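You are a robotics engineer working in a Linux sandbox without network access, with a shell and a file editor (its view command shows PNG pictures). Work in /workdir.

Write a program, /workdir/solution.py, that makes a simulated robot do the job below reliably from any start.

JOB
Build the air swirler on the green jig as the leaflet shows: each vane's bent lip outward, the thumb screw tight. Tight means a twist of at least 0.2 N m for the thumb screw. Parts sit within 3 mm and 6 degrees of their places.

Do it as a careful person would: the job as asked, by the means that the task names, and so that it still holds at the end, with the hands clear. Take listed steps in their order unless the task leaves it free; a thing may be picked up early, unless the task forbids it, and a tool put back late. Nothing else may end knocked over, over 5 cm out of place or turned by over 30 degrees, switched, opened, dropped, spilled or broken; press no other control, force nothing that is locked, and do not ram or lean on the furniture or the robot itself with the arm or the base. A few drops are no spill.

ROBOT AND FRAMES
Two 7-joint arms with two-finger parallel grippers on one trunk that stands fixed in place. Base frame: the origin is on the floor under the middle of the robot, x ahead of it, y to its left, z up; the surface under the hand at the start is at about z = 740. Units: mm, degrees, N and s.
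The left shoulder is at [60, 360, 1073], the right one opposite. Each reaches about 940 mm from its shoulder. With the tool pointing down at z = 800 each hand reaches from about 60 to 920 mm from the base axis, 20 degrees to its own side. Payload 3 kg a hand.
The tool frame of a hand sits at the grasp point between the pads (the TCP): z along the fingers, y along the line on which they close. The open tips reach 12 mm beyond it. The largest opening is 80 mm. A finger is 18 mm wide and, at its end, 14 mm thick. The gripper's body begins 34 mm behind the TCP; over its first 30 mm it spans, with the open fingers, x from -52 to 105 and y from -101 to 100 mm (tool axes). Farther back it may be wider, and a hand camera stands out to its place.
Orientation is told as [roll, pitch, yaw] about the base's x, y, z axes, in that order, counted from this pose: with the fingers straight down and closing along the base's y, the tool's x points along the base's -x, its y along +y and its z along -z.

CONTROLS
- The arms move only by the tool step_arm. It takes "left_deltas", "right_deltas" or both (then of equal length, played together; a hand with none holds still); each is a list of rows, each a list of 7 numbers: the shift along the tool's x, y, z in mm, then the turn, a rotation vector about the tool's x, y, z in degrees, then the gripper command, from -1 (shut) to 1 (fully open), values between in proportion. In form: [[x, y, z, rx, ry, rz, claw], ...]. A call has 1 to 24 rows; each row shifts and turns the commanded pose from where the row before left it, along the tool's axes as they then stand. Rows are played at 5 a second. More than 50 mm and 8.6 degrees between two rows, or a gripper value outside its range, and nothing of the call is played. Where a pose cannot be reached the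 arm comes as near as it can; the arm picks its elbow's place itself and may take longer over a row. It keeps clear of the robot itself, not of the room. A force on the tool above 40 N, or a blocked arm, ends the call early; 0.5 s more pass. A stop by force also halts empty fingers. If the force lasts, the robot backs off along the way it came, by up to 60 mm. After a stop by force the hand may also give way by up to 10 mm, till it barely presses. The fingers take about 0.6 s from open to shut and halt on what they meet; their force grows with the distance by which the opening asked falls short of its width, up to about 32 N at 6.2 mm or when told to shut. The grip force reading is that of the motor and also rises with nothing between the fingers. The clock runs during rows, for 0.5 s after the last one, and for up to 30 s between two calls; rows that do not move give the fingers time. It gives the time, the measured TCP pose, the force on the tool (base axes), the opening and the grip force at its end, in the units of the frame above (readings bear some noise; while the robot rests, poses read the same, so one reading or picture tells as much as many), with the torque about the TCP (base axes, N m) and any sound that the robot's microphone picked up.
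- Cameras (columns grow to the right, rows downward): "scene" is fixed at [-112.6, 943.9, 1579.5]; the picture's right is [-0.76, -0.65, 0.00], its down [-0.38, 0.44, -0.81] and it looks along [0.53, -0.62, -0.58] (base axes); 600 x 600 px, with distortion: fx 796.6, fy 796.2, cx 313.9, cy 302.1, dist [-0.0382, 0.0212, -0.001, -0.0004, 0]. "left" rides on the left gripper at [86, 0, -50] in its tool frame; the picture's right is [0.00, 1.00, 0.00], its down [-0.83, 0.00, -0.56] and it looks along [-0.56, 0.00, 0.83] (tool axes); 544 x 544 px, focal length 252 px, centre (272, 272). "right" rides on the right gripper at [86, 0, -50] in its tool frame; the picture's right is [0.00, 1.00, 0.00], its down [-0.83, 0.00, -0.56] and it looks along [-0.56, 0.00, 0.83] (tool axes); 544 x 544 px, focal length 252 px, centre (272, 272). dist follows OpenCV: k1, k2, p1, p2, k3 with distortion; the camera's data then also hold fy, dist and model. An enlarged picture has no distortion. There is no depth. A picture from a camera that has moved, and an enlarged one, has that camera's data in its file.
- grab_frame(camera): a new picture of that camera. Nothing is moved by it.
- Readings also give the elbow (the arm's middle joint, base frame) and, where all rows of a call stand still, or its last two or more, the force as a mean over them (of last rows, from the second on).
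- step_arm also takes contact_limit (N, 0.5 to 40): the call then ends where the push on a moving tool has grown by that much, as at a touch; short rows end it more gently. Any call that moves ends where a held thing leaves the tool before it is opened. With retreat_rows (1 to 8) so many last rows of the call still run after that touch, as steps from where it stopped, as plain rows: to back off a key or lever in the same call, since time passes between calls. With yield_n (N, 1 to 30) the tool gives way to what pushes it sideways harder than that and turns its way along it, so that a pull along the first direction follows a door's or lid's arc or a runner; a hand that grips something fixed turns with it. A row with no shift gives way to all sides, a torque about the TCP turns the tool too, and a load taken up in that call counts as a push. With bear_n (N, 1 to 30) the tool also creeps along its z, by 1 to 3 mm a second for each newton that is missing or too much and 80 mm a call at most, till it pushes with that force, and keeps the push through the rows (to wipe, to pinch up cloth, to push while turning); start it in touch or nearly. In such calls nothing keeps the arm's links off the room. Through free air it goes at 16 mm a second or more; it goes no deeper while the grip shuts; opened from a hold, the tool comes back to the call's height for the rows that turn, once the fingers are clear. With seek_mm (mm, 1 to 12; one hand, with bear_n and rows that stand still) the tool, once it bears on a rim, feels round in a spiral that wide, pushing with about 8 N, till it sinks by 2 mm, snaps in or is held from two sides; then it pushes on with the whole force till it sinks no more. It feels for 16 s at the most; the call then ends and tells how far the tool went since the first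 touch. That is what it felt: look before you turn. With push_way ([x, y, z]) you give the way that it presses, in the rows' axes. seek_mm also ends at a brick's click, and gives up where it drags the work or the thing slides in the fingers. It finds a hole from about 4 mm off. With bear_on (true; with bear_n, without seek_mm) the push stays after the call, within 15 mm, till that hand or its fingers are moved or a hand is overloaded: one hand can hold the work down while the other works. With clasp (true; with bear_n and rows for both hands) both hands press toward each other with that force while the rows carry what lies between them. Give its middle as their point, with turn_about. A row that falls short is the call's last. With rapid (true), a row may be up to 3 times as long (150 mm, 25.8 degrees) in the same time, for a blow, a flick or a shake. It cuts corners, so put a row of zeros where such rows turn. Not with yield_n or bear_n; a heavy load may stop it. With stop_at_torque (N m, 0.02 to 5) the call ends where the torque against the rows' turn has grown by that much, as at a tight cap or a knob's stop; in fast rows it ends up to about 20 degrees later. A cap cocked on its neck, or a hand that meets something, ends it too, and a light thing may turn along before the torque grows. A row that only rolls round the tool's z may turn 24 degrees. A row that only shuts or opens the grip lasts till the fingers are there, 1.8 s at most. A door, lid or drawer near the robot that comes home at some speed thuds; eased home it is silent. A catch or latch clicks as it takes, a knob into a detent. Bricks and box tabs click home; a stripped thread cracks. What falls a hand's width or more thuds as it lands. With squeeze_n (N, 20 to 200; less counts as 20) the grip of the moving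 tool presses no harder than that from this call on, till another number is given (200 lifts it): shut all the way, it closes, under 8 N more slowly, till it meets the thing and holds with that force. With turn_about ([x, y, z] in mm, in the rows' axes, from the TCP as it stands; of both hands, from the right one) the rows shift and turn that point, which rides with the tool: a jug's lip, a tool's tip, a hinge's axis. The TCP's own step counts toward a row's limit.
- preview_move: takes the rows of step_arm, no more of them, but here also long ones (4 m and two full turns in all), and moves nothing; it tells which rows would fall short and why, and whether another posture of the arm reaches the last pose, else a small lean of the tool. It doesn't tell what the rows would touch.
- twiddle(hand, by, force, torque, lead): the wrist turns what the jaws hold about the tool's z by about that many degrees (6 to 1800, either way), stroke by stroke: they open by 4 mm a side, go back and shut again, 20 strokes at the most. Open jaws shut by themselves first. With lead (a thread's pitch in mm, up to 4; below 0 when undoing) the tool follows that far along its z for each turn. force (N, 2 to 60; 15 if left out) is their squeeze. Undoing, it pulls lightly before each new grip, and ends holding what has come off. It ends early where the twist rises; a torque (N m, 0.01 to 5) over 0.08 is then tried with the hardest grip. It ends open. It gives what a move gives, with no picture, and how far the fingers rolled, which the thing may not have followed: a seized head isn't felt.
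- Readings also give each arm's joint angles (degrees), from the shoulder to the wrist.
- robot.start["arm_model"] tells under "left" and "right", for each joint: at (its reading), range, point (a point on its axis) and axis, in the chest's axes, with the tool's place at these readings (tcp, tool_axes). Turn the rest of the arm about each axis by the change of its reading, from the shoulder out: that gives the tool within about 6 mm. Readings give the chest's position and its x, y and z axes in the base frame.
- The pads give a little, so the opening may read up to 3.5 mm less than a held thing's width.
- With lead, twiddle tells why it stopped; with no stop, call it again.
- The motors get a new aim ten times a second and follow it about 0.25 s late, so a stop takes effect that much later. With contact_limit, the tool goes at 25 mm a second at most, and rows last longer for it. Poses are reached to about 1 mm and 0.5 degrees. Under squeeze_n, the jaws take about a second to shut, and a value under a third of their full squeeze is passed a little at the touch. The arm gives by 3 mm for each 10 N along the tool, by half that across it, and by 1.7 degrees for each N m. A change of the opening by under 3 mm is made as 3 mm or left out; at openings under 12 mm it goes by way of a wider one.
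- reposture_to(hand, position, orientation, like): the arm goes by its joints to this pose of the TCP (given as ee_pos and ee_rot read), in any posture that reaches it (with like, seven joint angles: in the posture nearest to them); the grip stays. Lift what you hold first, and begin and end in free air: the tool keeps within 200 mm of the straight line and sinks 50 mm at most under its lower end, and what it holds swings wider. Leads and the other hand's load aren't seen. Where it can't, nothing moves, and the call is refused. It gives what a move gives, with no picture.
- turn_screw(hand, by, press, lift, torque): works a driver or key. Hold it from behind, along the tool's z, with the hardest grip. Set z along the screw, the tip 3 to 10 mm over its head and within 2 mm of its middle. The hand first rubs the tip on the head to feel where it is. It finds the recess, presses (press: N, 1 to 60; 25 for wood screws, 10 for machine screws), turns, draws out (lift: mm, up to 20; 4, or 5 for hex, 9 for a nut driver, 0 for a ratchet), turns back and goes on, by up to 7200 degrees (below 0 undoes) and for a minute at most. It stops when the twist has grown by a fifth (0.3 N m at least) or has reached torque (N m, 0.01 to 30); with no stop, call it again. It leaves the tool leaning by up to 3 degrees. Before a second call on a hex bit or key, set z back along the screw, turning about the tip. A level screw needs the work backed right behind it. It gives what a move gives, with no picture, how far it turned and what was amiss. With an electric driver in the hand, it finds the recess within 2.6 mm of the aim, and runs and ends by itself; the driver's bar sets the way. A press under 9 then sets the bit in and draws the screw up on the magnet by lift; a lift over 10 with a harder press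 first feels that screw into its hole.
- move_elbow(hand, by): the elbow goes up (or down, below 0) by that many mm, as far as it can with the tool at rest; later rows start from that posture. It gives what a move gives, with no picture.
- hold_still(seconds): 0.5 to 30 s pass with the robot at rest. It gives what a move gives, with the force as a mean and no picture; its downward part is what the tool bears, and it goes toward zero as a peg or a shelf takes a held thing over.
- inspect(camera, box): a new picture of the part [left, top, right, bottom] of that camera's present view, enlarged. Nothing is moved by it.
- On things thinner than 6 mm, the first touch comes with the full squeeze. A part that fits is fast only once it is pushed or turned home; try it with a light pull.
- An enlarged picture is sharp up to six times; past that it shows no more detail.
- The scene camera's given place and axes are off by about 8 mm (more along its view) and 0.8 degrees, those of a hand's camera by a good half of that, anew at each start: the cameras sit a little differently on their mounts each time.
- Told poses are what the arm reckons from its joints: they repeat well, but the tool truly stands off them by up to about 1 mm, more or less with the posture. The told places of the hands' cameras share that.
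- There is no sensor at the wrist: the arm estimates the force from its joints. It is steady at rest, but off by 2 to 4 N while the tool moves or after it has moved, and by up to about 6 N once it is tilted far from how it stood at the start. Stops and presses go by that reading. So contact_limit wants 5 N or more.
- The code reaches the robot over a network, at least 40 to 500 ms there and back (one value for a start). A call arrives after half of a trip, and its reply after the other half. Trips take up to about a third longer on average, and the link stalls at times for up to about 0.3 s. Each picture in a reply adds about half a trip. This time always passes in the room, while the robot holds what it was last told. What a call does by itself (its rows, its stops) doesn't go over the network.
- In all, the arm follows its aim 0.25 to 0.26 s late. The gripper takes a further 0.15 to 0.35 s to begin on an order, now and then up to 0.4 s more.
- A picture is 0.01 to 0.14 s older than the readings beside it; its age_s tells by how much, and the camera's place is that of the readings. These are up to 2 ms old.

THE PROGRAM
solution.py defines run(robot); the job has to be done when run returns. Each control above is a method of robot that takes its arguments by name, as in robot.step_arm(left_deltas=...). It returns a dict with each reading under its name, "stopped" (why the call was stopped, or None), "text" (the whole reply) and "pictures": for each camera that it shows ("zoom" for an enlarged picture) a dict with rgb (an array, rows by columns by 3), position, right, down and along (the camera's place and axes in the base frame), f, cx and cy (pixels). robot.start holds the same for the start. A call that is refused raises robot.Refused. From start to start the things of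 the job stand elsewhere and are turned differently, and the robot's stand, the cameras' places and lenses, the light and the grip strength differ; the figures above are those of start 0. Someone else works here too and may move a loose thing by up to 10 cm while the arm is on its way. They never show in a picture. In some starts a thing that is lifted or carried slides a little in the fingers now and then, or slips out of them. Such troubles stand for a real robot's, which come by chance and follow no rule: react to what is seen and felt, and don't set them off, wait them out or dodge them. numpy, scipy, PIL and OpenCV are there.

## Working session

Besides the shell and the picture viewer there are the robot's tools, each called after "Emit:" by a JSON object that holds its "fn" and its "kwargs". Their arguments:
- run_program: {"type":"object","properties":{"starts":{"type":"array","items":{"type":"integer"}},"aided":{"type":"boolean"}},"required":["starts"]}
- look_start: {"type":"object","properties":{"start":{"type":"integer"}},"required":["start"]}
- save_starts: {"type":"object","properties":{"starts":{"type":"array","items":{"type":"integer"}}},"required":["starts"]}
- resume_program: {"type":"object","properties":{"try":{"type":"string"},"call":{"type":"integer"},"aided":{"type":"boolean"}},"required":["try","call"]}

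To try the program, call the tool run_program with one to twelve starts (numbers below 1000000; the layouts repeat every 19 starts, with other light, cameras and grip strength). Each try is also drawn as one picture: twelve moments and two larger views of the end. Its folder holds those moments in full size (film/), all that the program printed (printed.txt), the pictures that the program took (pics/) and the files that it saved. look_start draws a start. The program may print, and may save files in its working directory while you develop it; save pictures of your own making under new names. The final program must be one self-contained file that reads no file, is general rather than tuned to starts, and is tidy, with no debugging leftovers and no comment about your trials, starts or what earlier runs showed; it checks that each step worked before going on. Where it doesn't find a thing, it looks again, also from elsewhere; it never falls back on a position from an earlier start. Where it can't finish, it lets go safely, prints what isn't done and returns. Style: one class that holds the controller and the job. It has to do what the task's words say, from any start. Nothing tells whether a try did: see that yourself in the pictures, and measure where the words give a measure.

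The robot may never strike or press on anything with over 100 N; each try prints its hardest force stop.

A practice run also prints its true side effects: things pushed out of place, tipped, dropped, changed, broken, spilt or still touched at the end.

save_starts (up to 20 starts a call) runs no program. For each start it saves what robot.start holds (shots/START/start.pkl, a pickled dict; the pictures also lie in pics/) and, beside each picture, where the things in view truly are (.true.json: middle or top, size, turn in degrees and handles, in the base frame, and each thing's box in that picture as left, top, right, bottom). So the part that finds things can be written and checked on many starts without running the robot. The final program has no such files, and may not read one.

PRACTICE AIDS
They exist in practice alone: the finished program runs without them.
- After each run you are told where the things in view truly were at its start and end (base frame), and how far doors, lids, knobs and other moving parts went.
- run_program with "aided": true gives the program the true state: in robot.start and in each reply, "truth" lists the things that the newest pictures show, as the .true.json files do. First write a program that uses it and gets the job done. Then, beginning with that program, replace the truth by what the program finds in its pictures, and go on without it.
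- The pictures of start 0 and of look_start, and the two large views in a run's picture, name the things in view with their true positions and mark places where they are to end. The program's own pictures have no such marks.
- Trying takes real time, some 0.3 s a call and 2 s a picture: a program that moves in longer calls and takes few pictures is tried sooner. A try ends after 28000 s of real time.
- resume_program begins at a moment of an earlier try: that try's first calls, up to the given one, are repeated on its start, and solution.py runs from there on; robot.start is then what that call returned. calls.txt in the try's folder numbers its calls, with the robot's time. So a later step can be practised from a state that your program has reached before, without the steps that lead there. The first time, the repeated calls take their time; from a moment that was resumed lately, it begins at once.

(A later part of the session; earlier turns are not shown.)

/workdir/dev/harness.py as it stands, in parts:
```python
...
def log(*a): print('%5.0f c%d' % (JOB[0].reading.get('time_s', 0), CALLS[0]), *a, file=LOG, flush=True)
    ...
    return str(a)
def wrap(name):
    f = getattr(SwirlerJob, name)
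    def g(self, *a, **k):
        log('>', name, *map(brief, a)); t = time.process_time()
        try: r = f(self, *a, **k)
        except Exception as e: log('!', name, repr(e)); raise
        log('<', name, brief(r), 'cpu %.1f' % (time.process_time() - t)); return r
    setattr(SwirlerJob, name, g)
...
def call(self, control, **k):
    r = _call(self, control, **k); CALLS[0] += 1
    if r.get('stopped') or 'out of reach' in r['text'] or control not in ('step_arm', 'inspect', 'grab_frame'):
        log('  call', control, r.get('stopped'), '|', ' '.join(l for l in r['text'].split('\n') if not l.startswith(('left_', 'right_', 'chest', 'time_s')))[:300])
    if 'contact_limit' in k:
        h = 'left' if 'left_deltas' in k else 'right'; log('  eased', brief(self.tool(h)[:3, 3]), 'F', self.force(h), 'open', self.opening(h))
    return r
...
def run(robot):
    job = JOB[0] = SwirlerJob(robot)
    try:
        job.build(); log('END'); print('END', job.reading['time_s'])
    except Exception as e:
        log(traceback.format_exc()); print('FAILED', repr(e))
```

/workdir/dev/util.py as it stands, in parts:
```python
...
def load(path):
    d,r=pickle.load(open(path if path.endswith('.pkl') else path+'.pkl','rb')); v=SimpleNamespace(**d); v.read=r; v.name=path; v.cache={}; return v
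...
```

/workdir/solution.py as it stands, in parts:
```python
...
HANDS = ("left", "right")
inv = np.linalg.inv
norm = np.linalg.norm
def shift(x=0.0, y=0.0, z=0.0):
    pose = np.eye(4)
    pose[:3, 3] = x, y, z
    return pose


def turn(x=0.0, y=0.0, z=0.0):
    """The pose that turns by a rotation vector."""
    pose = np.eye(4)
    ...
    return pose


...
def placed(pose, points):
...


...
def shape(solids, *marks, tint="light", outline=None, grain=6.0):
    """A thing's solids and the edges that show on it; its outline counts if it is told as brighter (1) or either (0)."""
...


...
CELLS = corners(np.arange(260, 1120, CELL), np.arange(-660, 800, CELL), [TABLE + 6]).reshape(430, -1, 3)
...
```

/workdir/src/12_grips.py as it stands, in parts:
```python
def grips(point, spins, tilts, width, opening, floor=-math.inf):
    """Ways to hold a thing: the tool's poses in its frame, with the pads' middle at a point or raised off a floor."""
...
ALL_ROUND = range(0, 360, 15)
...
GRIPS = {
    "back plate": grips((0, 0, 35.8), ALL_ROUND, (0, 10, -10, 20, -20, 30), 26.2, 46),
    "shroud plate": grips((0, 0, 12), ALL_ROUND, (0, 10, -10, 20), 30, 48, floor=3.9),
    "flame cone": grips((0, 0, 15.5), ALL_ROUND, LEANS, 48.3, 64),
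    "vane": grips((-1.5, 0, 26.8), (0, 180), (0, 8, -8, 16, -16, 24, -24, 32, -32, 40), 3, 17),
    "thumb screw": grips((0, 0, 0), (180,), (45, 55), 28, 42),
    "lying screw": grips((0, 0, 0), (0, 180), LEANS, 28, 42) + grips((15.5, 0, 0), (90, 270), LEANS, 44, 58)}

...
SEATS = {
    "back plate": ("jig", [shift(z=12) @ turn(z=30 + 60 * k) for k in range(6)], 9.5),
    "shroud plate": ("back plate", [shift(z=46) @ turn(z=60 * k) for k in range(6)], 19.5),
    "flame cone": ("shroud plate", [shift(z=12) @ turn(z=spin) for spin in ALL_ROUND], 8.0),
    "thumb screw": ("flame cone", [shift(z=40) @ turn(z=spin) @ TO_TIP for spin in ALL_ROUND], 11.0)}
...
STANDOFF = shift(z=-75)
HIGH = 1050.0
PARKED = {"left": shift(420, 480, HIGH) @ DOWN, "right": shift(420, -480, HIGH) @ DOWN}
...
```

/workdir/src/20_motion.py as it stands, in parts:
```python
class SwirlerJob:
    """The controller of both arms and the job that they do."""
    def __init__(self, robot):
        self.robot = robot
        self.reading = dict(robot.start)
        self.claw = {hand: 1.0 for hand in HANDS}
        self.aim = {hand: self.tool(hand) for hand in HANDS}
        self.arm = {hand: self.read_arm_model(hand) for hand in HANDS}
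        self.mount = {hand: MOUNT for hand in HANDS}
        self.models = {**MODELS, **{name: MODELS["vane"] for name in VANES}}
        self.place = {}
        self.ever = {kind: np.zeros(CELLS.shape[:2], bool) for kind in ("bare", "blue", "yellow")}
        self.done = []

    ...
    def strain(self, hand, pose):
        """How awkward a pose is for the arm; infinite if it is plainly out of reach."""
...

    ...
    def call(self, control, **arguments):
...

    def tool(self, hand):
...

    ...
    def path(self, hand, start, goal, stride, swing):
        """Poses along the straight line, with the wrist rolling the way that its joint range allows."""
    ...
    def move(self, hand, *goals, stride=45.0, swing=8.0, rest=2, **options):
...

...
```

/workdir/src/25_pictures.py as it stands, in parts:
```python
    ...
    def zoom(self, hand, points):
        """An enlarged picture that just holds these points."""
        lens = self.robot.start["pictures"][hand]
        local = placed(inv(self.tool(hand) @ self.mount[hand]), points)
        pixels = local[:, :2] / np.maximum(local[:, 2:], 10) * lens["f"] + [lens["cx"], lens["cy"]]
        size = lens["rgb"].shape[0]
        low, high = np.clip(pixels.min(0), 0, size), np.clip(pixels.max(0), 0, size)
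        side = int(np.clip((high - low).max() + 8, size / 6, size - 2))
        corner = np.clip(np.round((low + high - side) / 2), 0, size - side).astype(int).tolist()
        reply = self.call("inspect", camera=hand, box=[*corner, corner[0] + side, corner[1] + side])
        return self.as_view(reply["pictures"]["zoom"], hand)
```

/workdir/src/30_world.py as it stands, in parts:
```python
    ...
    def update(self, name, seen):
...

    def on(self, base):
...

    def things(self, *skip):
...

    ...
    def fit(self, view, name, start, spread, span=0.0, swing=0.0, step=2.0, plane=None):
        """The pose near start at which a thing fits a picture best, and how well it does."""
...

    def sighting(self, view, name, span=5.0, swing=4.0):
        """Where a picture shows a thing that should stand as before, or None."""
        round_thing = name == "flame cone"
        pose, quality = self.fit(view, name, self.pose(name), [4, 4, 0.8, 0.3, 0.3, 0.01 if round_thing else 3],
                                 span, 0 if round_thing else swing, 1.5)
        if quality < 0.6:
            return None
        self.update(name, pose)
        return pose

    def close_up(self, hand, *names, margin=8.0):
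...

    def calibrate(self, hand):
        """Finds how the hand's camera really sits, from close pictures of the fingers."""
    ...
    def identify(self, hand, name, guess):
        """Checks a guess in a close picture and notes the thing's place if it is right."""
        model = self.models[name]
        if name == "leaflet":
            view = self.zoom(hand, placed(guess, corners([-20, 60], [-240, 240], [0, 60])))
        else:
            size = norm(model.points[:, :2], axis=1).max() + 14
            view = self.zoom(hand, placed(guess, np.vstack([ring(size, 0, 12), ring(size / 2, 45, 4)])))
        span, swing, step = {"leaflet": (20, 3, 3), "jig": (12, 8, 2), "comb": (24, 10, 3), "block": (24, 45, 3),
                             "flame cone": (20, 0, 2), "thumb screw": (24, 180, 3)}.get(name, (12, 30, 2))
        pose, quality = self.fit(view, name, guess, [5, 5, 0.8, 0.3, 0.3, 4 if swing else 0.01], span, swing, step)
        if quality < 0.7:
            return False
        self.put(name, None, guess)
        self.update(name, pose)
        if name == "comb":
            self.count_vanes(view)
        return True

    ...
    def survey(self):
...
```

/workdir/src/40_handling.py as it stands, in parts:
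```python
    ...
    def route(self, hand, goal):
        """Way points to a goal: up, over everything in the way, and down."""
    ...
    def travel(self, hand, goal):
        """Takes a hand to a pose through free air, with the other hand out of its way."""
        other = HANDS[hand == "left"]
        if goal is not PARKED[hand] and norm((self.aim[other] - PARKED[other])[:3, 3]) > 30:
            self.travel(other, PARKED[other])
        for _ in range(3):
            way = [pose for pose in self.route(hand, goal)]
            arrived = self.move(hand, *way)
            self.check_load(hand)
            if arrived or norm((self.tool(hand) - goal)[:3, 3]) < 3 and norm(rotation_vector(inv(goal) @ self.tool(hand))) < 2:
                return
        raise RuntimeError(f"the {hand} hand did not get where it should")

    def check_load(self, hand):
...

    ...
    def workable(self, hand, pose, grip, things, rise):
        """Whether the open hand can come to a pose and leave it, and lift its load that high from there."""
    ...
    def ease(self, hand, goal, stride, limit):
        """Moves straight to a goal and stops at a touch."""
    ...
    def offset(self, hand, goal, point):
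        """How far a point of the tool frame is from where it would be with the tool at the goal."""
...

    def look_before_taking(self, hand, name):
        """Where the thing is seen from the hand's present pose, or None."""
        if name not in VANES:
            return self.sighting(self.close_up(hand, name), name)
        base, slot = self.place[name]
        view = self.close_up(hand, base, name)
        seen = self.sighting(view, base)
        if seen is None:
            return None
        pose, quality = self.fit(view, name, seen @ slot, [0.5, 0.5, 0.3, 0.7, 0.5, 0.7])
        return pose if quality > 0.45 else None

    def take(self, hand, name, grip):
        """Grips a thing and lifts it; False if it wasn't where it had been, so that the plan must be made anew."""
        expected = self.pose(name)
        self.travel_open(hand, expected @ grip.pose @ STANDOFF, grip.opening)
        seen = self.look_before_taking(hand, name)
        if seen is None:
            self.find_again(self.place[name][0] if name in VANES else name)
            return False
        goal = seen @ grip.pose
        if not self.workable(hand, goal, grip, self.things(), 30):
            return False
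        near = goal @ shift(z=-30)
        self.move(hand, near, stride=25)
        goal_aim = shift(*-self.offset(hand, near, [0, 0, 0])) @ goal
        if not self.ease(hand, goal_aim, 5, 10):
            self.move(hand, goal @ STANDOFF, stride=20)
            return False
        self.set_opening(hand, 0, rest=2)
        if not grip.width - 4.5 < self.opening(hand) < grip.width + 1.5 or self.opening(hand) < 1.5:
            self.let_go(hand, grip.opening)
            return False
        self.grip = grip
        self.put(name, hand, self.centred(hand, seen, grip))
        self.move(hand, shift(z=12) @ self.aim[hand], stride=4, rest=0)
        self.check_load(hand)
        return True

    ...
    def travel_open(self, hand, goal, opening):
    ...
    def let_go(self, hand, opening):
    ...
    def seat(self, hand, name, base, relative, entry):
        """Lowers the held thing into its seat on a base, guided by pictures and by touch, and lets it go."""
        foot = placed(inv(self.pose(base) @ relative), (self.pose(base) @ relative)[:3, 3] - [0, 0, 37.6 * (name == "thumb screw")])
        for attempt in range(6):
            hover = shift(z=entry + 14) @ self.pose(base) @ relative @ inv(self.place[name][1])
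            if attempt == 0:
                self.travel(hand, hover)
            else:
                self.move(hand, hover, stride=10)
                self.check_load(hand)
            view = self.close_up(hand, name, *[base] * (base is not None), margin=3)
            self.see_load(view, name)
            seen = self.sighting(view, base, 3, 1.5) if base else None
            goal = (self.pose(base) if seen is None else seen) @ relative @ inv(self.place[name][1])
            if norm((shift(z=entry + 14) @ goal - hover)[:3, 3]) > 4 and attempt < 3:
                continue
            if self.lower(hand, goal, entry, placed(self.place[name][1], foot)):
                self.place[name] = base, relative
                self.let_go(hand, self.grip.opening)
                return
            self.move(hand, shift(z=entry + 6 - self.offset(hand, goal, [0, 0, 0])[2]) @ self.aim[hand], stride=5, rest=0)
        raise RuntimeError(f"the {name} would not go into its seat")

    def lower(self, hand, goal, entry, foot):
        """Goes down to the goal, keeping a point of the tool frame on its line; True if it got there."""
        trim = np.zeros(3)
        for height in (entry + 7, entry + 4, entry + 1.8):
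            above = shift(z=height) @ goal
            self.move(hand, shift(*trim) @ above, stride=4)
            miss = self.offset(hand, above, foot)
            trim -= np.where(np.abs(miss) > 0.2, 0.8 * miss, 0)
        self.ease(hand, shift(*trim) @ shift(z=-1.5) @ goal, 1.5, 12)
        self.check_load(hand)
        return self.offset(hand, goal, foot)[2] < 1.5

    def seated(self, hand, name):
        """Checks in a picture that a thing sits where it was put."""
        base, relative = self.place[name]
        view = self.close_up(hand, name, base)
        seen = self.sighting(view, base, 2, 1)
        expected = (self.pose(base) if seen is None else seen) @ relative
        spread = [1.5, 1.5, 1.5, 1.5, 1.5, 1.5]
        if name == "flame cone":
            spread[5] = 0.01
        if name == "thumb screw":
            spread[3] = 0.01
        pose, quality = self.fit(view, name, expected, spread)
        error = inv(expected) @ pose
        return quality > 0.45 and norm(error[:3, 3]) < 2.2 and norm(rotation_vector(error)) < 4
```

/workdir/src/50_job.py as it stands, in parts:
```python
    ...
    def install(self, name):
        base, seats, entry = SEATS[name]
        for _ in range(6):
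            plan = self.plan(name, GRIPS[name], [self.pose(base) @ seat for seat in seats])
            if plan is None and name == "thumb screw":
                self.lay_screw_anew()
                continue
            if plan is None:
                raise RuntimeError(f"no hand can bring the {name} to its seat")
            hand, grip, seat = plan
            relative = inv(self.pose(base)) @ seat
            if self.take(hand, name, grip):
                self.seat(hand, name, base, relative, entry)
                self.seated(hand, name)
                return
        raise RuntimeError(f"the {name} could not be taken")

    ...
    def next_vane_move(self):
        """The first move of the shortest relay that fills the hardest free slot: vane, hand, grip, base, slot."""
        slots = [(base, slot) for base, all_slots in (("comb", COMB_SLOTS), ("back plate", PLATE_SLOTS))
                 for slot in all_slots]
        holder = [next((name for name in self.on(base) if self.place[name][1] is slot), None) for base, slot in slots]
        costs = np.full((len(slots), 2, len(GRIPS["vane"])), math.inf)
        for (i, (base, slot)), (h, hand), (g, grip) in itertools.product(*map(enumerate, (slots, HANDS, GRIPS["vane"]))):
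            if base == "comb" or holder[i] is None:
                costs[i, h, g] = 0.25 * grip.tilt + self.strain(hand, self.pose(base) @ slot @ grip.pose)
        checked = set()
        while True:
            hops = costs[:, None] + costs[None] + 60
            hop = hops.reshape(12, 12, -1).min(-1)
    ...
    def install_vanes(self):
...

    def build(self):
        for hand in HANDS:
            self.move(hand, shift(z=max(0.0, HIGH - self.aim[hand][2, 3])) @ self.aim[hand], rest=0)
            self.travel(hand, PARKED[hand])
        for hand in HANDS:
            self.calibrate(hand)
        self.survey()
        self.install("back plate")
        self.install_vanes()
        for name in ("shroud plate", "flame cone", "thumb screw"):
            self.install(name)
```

Emit:
{"fn": "resume_program", "kwargs": {"try": "008_start1", "call": 84, "aided": true}}

```text
start 1: the program ran to its end; ended at 223 s after 65 calls; force stops 0; side effects: none; picture: runs/012_start1/film.png
truly, at the start (base frame, mm): back plate middle [687.0, 299.0, 773.0], turned -76.0 degrees; swirl vane middle [548.0, -4.0, 769.0], turned -36.0 degrees; swirl vane middle [527.0, -33.0, 769.0], turned -36.0 degrees; swirl vane middle [506.0, -62.0, 769.0], turned -36.0 degrees; swirl vane middle [485.0, -91.0, 769.0], turned -36.0 degrees; swirl vane middle [464.0, -121.0, 769.0], turned -36.0 degrees; swirl vane middle [443.0, -150.0, 769.0], turned -36.0 degrees; shroud plate middle [702.0, 492.0, 747.0], turned -121.0 degrees; flame cone middle [761.0, -223.0, 750.0], turned 27.0 degrees; thumb screw middle [676.0, -84.0, 754.0], turned -96.0 degrees; screw block middle [720.0, -150.0, 754.0], turned -90.0 degrees; vane comb middle [491.0, -77.0, 745.0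], turned -126.0 degrees
truly, at the end (base frame, mm): back plate middle [650.0, 120.0, 785.0], turned -90.0 degrees; swirl vane middle [548.0, -4.0, 769.0], turned -36.0 degrees; swirl vane middle [527.0, -33.0, 769.0], turned -36.0 degrees; swirl vane middle [506.0, -62.0, 769.0], turned -36.0 degrees; swirl vane middle [485.0, -91.0, 769.0], turned -36.0 degrees; swirl vane middle [464.0, -121.0, 769.0], turned -36.0 degrees; swirl vane middle [633.0, 158.0, 781.0], turned 161.0 degrees; shroud plate middle [702.0, 492.0, 747.0], turned -121.0 degrees; flame cone middle [761.0, -223.0, 750.0], turned 27.0 degrees; thumb screw middle [676.0, -84.0, 754.0], turned -96.0 degrees; vane comb middle [491.0, -77.0, 745.0], turned -126.0 degrees; screw block middle [720.0, -150.0, 754.0], turned -90.0 degrees; swirler leaflet middle [957.0, 64.0, 873.0], turned -89.0 degrees
```

```bash
cd /workdir; R=runs/012_start1; grep -v call $R/log.txt
```

```text
  144 c5 0 -0.7 -2.5 2.6 [0.91 0.57 0.29] ([633.0, 157.0, 781.0], 0)
  150 c9 0 0.7 -2.4 2.6 [ 0.82 -0.66  0.73] ([633.0, 158.0, 781.0], 0)
  155 c13 -3 -0.7 -5.5 2.6 [ 1.55 -0.34  1.18] ([633.0, 157.0, 781.0], 0)
  160 c17 -3 0.7 -5.5 2.6 [ 0.79 -1.36  0.63] ([633.0, 158.0, 781.0], 0)
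  165 c21 2 -0.7 -0.9 2.6 [ 0.66  1.08 -0.93] ([633.0, 157.0, 781.0], 0)
  170 c25 2 0.7 -0.4 2.6 [ 0.88  0.41 -0.44] ([633.0, 158.0, 781.0], 0)
  176 c29 -1 -0.7 -3.9 2.6 [ 1.22  1.32 -0.22] ([633.0, 157.0, 781.0], 0)
  180 c33 -1 0.7 -3.5 2.6 [ 0.69 -0.01 -0.71] ([633.0, 158.0, 781.0], 0)
  186 c37 -4 -0.7 -7.1 2.6 [ 0.24  0.94 -0.37] ([633.0, 158.0, 781.0], 0)
  191 c41 -4 0.7 -7.0 2.6 [ 0.9  -0.03 -0.33] ([633.0, 158.0, 781.0], 0)
  196 c45 1 -0.7 -1.9 2.6 [ 1.19  1.75 -1.5 ] ([633.0, 157.0, 781.0], 0)
  201 c49 1 0.7 -1.6 2.6 [ 0.65  0.62 -0.85] ([633.0, 158.0, 781.0], 0)
  207 c53 -2 -0.7 -4.3 2.6 [ 0.71  0.85 -0.31] ([632.0, 157.0, 781.0], 0)
  212 c57 -2 0.7 -4.2 2.6 [ 1.01 -0.08 -0.34] ([633.0, 158.0, 781.0], 0)
  217 c61 3 -0.7 0.3 2.6 [ 0.98  0.19 -0.76] ([633.0, 157.0, 781.0], 0)
  222 c65 3 0.7 0.5 2.6 [ 1.02 -1.14 -0.84] ([633.0, 158.0, 781.0], 0)
```

```bash
cd /workdir/src; python3 - <<'E'
import re
def sub(f,a,b,n=1):
    s=open(f).read(); assert a in s,(f,a); open(f,'w').write(s.replace(a,b) if n==0 else s.replace(a,b,n))
def between(f,a,b,new):
    s=open(f).read(); i=s.index(a); j=s.index(b,i) if b else len(s); open(f,'w').write(s[:i]+new+s[j:])
sub('12_grips.py','''"vane": grips((-1.5, 0, 26.8), (0, 180), (0, 8, -8, 16, -16, 24, -24, 32, -32, 40), 3, 17),''',
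'''"vane": [grip for tilt in (0, 8, -8, 16, -16, 24, -24, 32, -32, 40)
             for grip in grips((0.5 - 0.09 * abs(tilt), 0, 24.3), (0, 180), [tilt], 3, 22)],''')
sub('12_grips.py','''    "lying screw"''','''    "standing screw": grips((0, 0, 4.5), ALL_ROUND, (0,), 28, 42),
    "lying screw"''')
sub('20_motion.py','''        self.mount = {''','''        self.lens = robot.start["pictures"]
        self.mount = {''')
sub('25_pictures.py','self.robot.start["pictures"][hand]','self.lens[hand]')
sub('30_world.py','if quality < 0.7:','if quality < {"leaflet": 0.8, "thumb screw": 0.5}.get(name, 0.65):')
sub('30_world.py','"leaflet": (20, 3, 3)','"leaflet": (36, 3, 3)')
sub('30_world.py','''        if quality < 0.6:
            return None''','''        if quality < (0.5 if name == "thumb screw" else 0.6):
            return None''')
between('40_handling.py','        near = goal @ shift(z=-30)','            self.move(hand, goal @ STANDOFF','''        trim = self.line_up(hand, [goal @ shift(z=-back) for back in (34, 26)], [0, 0, 0], 0.6)
        if trim is None or not self.ease(hand, trim @ goal, 5, 10):
''')
between('40_handling.py','    def lower(','    def seated','''    def lower(self, hand, goal, entry, foot, play):
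        """Goes down to the goal, keeping a point of the tool frame on its line; True if it got there."""
        trim = self.line_up(hand, [shift(z=entry + height) @ goal for height in (7, 4.5, 2.2)], foot, 0.45)
        if trim is not None:
            self.ease(hand, trim @ shift(z=-1.2) @ goal, 1.5, 12)
        self.check_load(hand)
        return self.offset(hand, goal, foot)[2] < play

''')
sub('40_handling.py','''    def look_before_taking''','''    def line_up(self, hand, stages, point, tolerance):
        """Goes through the stages, making up for the joints' friction; gives that correction, or None at a touch."""
        trim = np.zeros(3)
        for count, stage in enumerate(stages + stages[-1:] * 3, 1):
            if not self.ease(hand, shift(*trim) @ stage, 5 if count > 1 else 20, 12):
                return None
            miss = self.offset(hand, stage, point)
            if count >= len(stages) and norm(miss[:2]) < tolerance:
                break
            trim = np.clip(trim - np.where(np.abs(miss) > 0.2, 0.8 * miss, 0), [-3, -3, -1], [3, 3, 1])
        return shift(*trim)

    def look_before_taking''')
sub('40_handling.py','placed(self.place[name][1], foot)):','placed(self.place[name][1], foot), 7.0 if name == "thumb screw" else 2.8):')
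sub('40_handling.py','''        foot = placed(inv(self.pose(base) @ relative), (self.pose(base) @ relative)[:3, 3] - [0, 0, 37.6 * (name == "thumb screw")])
''','''        foot = [37.6 if name == "thumb screw" and base else 0, 0, 0]
''')
sub('40_handling.py','way = [pose for pose in self.route(hand, goal)]\n            arrived = self.move(hand, *way)','arrived = self.move(hand, *self.route(hand, goal))')
sub('50_job.py','''        base, seats, entry = SEATS[name]
        for _ in range(6):
''','''        base, seats, entry = SEATS[name]
        for _ in range(6):
            if name in self.on(base):
                return
''')
sub('50_job.py','''                self.seated(hand, name)
                return
''','''                self.seated(hand, name)
''')
between('50_job.py','    def build',None,'''    def tighten(self):
        """Turns the screw down from above till it resists with well over the twist that counts as tight."""
        name = "thumb screw"
        head = shift(*self.pose(name)[:3, 3])
        options = sorted(itertools.product(HANDS, GRIPS["standing screw"]),
                         key=lambda option: self.strain(option[0], head @ option[1].pose))
        hand, grip = next((option for option in options
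                           if self.workable(option[0], head @ option[1].pose, option[1], self.things(), 0)), (None, None))
        if hand is None:
            raise RuntimeError("no hand can turn the thumb screw")
        self.travel_open(hand, head @ grip.pose @ STANDOFF, grip.opening)
        view = self.close_up(hand, name, "flame cone")
        self.sighting(view, "flame cone", 2, 0)
        pose, quality = self.fit(view, name, self.pose(name), [4, 2, 2, 0.01, 3, 3], 9, 0, 1.5, view.tool @ turn(x=90))
        goal = shift(*pose[:3, 3]) @ grip.pose
        trim = self.line_up(hand, [goal @ shift(z=-back) for back in (24, 16)], [0, 0, 0], 0.5)
        self.ease(hand, trim @ goal, 5, 10)
        for _ in range(4):
            reply = self.call("twiddle", hand=hand, by=1800, force=15, torque=0.35, lead=1.25)
            self.aim[hand] = self.tool(hand)
            log(reply["text"], self.tool(hand)[:3, 3])
            if "rose" in reply["text"] or reply["stopped"]:
                break
        self.let_go(hand, grip.opening)
        self.close_up(hand, name, "flame cone")

    def prepare(self):
        for hand in HANDS:
            self.move(hand, shift(z=max(0.0, HIGH - self.aim[hand][2, 3])) @ self.aim[hand], rest=0)
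            self.travel(hand, PARKED[hand])
        for hand in HANDS:
            self.calibrate(hand)
        self.survey()

    def build(self):
        if not self.place:
            self.prepare()
        self.install("back plate")
        self.install_vanes()
        for name in ("shroud plate", "flame cone", "thumb screw"):
            self.install(name)
        self.tighten()
        for hand in HANDS:
            self.travel(hand, PARKED[hand])
''')
h='../dev/harness.py'
sub(h,"        log('>', name, *map(brief, a)); t = time.process_time()\n","        if name in ('plan', 'next_vane_move', 'tighten', 'recover'): dump(self)\n        log('>', name, *map(brief, a)); t = time.process_time()\n")
sub(h,"def wrap(name):","""def dump(j):
    d = {k: v for k, v in vars(j).items() if k not in ('robot', 'reading', 'models')}
    d['bins'] = {k: m for k, m in j.models.items() if k.startswith('bin')}; d['ever'] = {k: np.packbits(v) for k, v in j.ever.items()}
    d['lens'] = {h: {**j.lens[h], 'rgb': np.zeros((544, 1))} for h in HANDS}; d['N'] = N[0]
    d['start'] = {k: v for k, v in j.robot.start.items() if k not in ('pictures', 'truth')}
    pickle.dump(d, open('s%d.pkl' % CALLS[0], 'wb'))
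def restore(robot, path):
    d = pickle.load(open(path, 'rb')); robot.start['pictures'] = d['lens']
    for k, v in d.pop('start').items(): robot.start.setdefault(k, v)
    j = SwirlerJob(robot); j.models.update(d.pop('bins')); N[0] = d.pop('N'); CALLS[0] = int(path.split('/s')[-1][:-4])
    d['ever'] = {k: np.unpackbits(v)[:CELLS[..., 0].size].reshape(CELLS.shape[:2]).astype(bool) for k, v in d['ever'].items()}
    vars(j).update(d); return j
def wrap(name):""")
sub(h,"    job = JOB[0] = SwirlerJob(robot)\n","    job = JOB[0] = restore(robot, RESUME) if RESUME else SwirlerJob(robot)\n")
sub(h,"    if 'contact_limit' in k:\n","    if 'contact_limit' in k and len(next(v for n, v in k.items() if 'deltas' in n)) > 6:\n")
sub('50_job.py','if self.place[name][1] is slot)','if np.allclose(self.place[name][1], slot))')
E
cat > ../dev/build.sh <<'E'
cd /workdir; cat src/[0-8]*.py dev/harness.py > solution.py; if [ -n "$1" ]; then echo "RESUME = '/workdir/runs/$1.pkl'" >> solution.py; else echo "RESUME = None" >> solution.py; fi; python3 -c "compile(open('solution.py').read(),'s','exec')"
E
sh ../dev/build.sh
```

```text
(no output)
```

Emit:
{"fn": "run_program", "kwargs": {"starts": [1,0,4,5,11,13]}}

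```text
start 1: the program ran to its end; ended at 163 s after 99 calls; force stops 0; side effects: none; picture: runs/013_start1/film.png
truly, at the start (base frame, mm): back plate middle [687.0, 299.0, 773.0], turned -76.0 degrees; swirl vane middle [548.0, -4.0, 769.0], turned -36.0 degrees; swirl vane middle [527.0, -33.0, 769.0], turned -36.0 degrees; swirl vane middle [506.0, -62.0, 769.0], turned -36.0 degrees; swirl vane middle [485.0, -91.0, 769.0], turned -36.0 degrees; swirl vane middle [464.0, -121.0, 769.0], turned -36.0 degrees; swirl vane middle [443.0, -150.0, 769.0], turned -36.0 degrees; shroud plate middle [702.0, 492.0, 747.0], turned -121.0 degrees; flame cone middle [761.0, -223.0, 750.0], turned 27.0 degrees; thumb screw middle [676.0, -84.0, 754.0], turned -96.0 degrees; screw block middle [720.0, -150.0, 754.0], turned -90.0 degrees; vane comb middle [491.0, -77.0, 745.0], turned -126.0 degrees
truly, at the end (base frame, mm): back plate middle [650.0, 120.0, 785.0], turned -90.0 degrees; swirl vane middle [548.0, -4.0, 769.0], turned -36.0 degrees; swirl vane middle [527.0, -33.0, 769.0], turned -36.0 degrees; swirl vane middle [506.0, -62.0, 769.0], turned -36.0 degrees; swirl vane middle [485.0, -91.0, 769.0], turned -36.0 degrees; swirl vane middle [464.0, -121.0, 769.0], turned -36.0 degrees; swirl vane middle [634.0, 158.0, 781.0], turned 161.0 degrees; shroud plate middle [702.0, 492.0, 747.0], turned -121.0 degrees; flame cone middle [761.0, -223.0, 750.0], turned 27.0 degrees; thumb screw middle [676.0, -84.0, 754.0], turned -96.0 degrees; vane comb middle [491.0, -77.0, 745.0], turned -126.0 degrees; swirler leaflet middle [957.0, 64.0, 873.0], turned -89.0 degrees; screw block middle [720.0, -150.0, 754.0], turned -90.0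 degrees
FAILED RuntimeError('no hand can bring a vane to its slot')

start 0: the program ran to its end; ended at 199 s after 127 calls; force stops 0; side effects: none; picture: runs/013_start0/film.png
truly, at the start (base frame, mm): back plate middle [502.0, 135.0, 773.0], turned 143.0 degrees; swirl vane middle [482.0, -109.0, 769.0], turned 25.0 degrees; swirl vane middle [497.0, -141.0, 769.0], turned 25.0 degrees; swirl vane middle [513.0, -174.0, 769.0], turned 25.0 degrees; swirl vane middle [528.0, -206.0, 769.0], turned 25.0 degrees; swirl vane middle [543.0, -239.0, 769.0], turned 25.0 degrees; swirl vane middle [559.0, -271.0, 769.0], turned 25.0 degrees; shroud plate middle [577.0, 441.0, 747.0], turned 116.0 degrees; flame cone middle [773.0, -108.0, 750.0], turned -2.0 degrees; thumb screw middle [793.0, 106.0, 754.0], turned -111.0 degrees; swirler leaflet middle [941.0, 87.0, 873.0], turned -86.0 degrees; vane comb middle [518.0, -194.0, 745.0], turned -65.0 degrees; screw block middle [720.0, -250.0, 754.0], turned -90.0 degrees
truly, at the end (base frame, mm): back plate middle [651.0, 20.0, 785.0], turned 150.0 degrees; swirl vane middle [627.0, -14.0, 781.0], turned -80.0 degrees; swirl vane middle [497.0, -141.0, 769.0], turned 25.0 degrees; swirl vane middle [513.0, -174.0, 769.0], turned 25.0 degrees; swirl vane middle [610.0, 24.0, 781.0], turned -140.0 degrees; swirl vane middle [543.0, -239.0, 769.0], turned 25.0 degrees; swirl vane middle [668.0, -17.0, 781.0], turned -20.0 degrees; shroud plate middle [577.0, 441.0, 747.0], turned 116.0 degrees; flame cone middle [773.0, -108.0, 750.0], turned -2.0 degrees; thumb screw middle [793.0, 106.0, 754.0], turned -111.0 degrees; vane comb middle [518.0, -194.0, 745.0], turned -65.0 degrees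; screw block middle [720.0, -250.0, 754.0], turned -90.0 degrees; swirler leaflet middle [941.0, 87.0, 873.0], turned -86.0 degrees
FAILED RuntimeError('no hand can bring a vane to its slot')

start 4: the program ran to its end; ended at 120 s after 81 calls; force stops 0; side effects: none; picture: runs/013_start4/film.png
truly, at the start (base frame, mm): back plate middle [594.0, 153.0, 773.0], turned 92.0 degrees; swirl vane middle [725.0, -65.0, 769.0], turned -8.0 degrees; swirl vane middle [720.0, -100.0, 769.0], turned -8.0 degrees; swirl vane middle [715.0, -136.0, 769.0], turned -8.0 degrees; swirl vane middle [710.0, -172.0, 769.0], turned -8.0 degrees; swirl vane middle [705.0, -207.0, 769.0], turned -8.0 degrees; swirl vane middle [699.0, -243.0, 769.0], turned -8.0 degrees; shroud plate middle [829.0, 415.0, 747.0], turned -124.0 degrees; flame cone middle [833.0, 243.0, 750.0], turned -128.0 degrees; thumb screw middle [910.0, -128.0, 754.0], turned -30.0 degrees; vane comb middle [708.0, -156.0, 745.0], turned -98.0 degrees; screw block middle [870.0, -200.0, 754.0], turned -90.0 degrees
truly, at the end (base frame, mm): back plate middle [800.0, 70.0, 785.0], turned 90.0 degrees; swirl vane middle [784.0, 107.0, 781.0], turned 160.0 degrees; swirl vane middle [720.0, -100.0, 769.0], turned -8.0 degrees; swirl vane middle [715.0, -136.0, 769.0], turned -8.0 degrees; swirl vane middle [710.0, -172.0, 769.0], turned -8.0 degrees; swirl vane middle [705.0, -207.0, 769.0], turned -8.0 degrees; swirl vane middle [699.0, -243.0, 769.0], turned -8.0 degrees; shroud plate middle [829.0, 415.0, 747.0], turned -124.0 degrees; flame cone middle [833.0, 243.0, 750.0], turned -128.0 degrees; thumb screw middle [910.0, -128.0, 754.0], turned -30.0 degrees; vane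 comb middle [708.0, -156.0, 745.0], turned -98.0 degrees; swirler leaflet middle [1101.0, 92.0, 873.0], turned -90.0 degrees; screw block middle [870.0, -200.0, 754.0], turned -90.0 degrees
FAILED RuntimeError('no hand can bring a vane to its slot')

start 5: the program ran to its end; ended at 144 s after 103 calls; force stops 0; side effects: none; picture: runs/013_start5/film.png
truly, at the start (base frame, mm): back plate middle [651.0, 219.0, 773.0], turned 165.0 degrees; swirl vane middle [592.0, -103.0, 769.0], turned 0.0 degrees; swirl vane middle [592.0, -139.0, 769.0], turned 0.0 degrees; swirl vane middle [592.0, -175.0, 769.0], turned 0.0 degrees; swirl vane middle [592.0, -211.0, 769.0], turned 0.0 degrees; swirl vane middle [592.0, -247.0, 769.0], turned 0.0 degrees; swirl vane middle [592.0, -283.0, 769.0], turned 0.0 degrees; shroud plate middle [592.0, 454.0, 747.0], turned 116.0 degrees; flame cone middle [430.0, 19.0, 750.0], turned -26.0 degrees; thumb screw middle [768.0, -294.0, 754.0], turned 139.0 degrees; vane comb middle [588.0, -196.0, 745.0], turned -90.0 degrees; screw block middle [670.0, -250.0, 754.0], turned -90.0 degrees; swirler leaflet middle [922.0, 48.0, 873.0], turned -92.0 degrees
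truly, at the end (base frame, mm): back plate middle [600.0, 20.0, 785.0], turned 150.0 degrees; swirl vane middle [559.0, 24.0, 781.0], turned -139.0 degrees; swirl vane middle [618.0, -17.0, 781.0], turned -20.0 degrees; swirl vane middle [592.0, -175.0, 769.0], turned 0.0 degrees; swirl vane middle [592.0, -211.0, 769.0], turned 0.0 degrees; swirl vane middle [592.0, -247.0, 769.0], turned 0.0 degrees; swirl vane middle [592.0, -283.0, 769.0], turned 0.0 degrees; shroud plate middle [592.0, 454.0, 747.0], turned 116.0 degrees; flame cone middle [430.0, 19.0, 750.0], turned -26.0 degrees; thumb screw middle [768.0, -294.0, 754.0], turned 139.0 degrees; vane comb middle [588.0, -196.0, 745.0], turned -90.0 degrees; screw block middle [670.0, -250.0, 754.0], turned -90.0 degrees; swirler leaflet middle [922.0, 48.0, 873.0], turned -92.0 degrees
FAILED RuntimeError('no hand can bring a vane to its slot')

start 11: the program ran to its end; ended at 192 s after 115 calls; force stops 0; side effects: none; picture: runs/013_start11/film.png
truly, at the start (base frame, mm): back plate middle [531.0, 173.0, 773.0], turned -122.0 degrees; swirl vane middle [638.0, -142.0, 769.0], turned -7.0 degrees; swirl vane middle [634.0, -177.0, 769.0], turned -7.0 degrees; swirl vane middle [629.0, -213.0, 769.0], turned -7.0 degrees; swirl vane middle [625.0, -249.0, 769.0], turned -7.0 degrees; swirl vane middle [621.0, -285.0, 769.0], turned -7.0 degrees; swirl vane middle [617.0, -320.0, 769.0], turned -7.0 degrees; shroud plate middle [503.0, 416.0, 747.0], turned -177.0 degrees; flame cone middle [886.0, -250.0, 750.0], turned 16.0 degrees; thumb screw middle [548.0, -89.0, 754.0], turned -172.0 degrees; vane comb middle [623.0, -233.0, 745.0], turned -97.0 degrees; swirler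 leaflet middle [924.0, 82.0, 873.0], turned -81.0 degrees; screw block middle [720.0, -250.0, 754.0], turned -90.0 degrees
truly, at the end (base frame, mm): back plate middle [650.0, 20.0, 785.0], turned -150.0 degrees; swirl vane middle [609.0, 23.0, 781.0], turned -140.0 degrees; swirl vane middle [626.0, -14.0, 781.0], turned -79.0 degrees; swirl vane middle [629.0, -213.0, 769.0], turned -7.0 degrees; swirl vane middle [625.0, -249.0, 769.0], turned -7.0 degrees; swirl vane middle [621.0, -285.0, 769.0], turned -7.0 degrees; swirl vane middle [557.0, -327.0, 744.0], turned -149.0 degrees; shroud plate middle [503.0, 416.0, 747.0], turned -177.0 degrees; flame cone middle [886.0, -250.0, 750.0], turned 16.0 degrees; thumb screw middle [548.0, -89.0, 754.0], turned -172.0 degrees; vane comb middle [623.0, -233.0, 745.0], turned -97.0 degrees; screw block middle [720.0, -250.0, 754.0], turned -90.0 degrees; parts bin middle [940.0, -450.0, 800.0], turned -94.0 degrees; swirler leaflet middle [924.0, 82.0, 873.0], turned -81.0 degrees
FAILED RuntimeError('the vane 6 slipped out of the fingers')

start 13: the program ran to its end; ended at 123 s after 75 calls; force stops 0; side effects: none; picture: runs/013_start13/film.png
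truly, at the start (base frame, mm): back plate middle [815.0, 274.0, 773.0], turned 94.0 degrees; swirl vane middle [678.0, -110.0, 769.0], turned 1.0 degrees; swirl vane middle [678.0, -146.0, 769.0], turned 1.0 degrees; swirl vane middle [679.0, -182.0, 769.0], turned 1.0 degrees; swirl vane middle [679.0, -218.0, 769.0], turned 1.0 degrees; swirl vane middle [680.0, -254.0, 769.0], turned 1.0 degrees; swirl vane middle [680.0, -290.0, 769.0], turned 1.0 degrees; shroud plate middle [721.0, 467.0, 747.0], turned -136.0 degrees; flame cone middle [887.0, -95.0, 750.0], turned 155.0 degrees; thumb screw middle [612.0, 60.0, 754.0], turned 57.0 degrees; vane comb middle [675.0, -203.0, 745.0], turned -89.0 degrees; screw block middle [820.0, -200.0, 754.0], turned -90.0 degrees
truly, at the end (base frame, mm): back plate middle [749.0, 70.0, 785.0], turned 90.0 degrees; swirl vane middle [691.0, -41.0, 742.0], turned 24.0 degrees; swirl vane middle [678.0, -146.0, 769.0], turned 1.0 degrees; swirl vane middle [679.0, -182.0, 769.0], turned 1.0 degrees; swirl vane middle [679.0, -218.0, 769.0], turned 1.0 degrees; swirl vane middle [680.0, -254.0, 769.0], turned 1.0 degrees; swirl vane middle [680.0, -290.0, 769.0], turned 1.0 degrees; shroud plate middle [721.0, 467.0, 747.0], turned -136.0 degrees; flame cone middle [887.0, -95.0, 750.0], turned 155.0 degrees; thumb screw middle [612.0, 60.0, 754.0], turned 57.0 degrees; screw block middle [820.0, -200.0, 754.0], turned -90.0 degrees; vane comb middle [675.0, -203.0, 745.0], turned -89.0 degrees; swirler leaflet middle [1052.0, 152.0, 873.0], turned -85.0 degrees
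FAILED RuntimeError('the vane 1 slipped out of the fingers')
```

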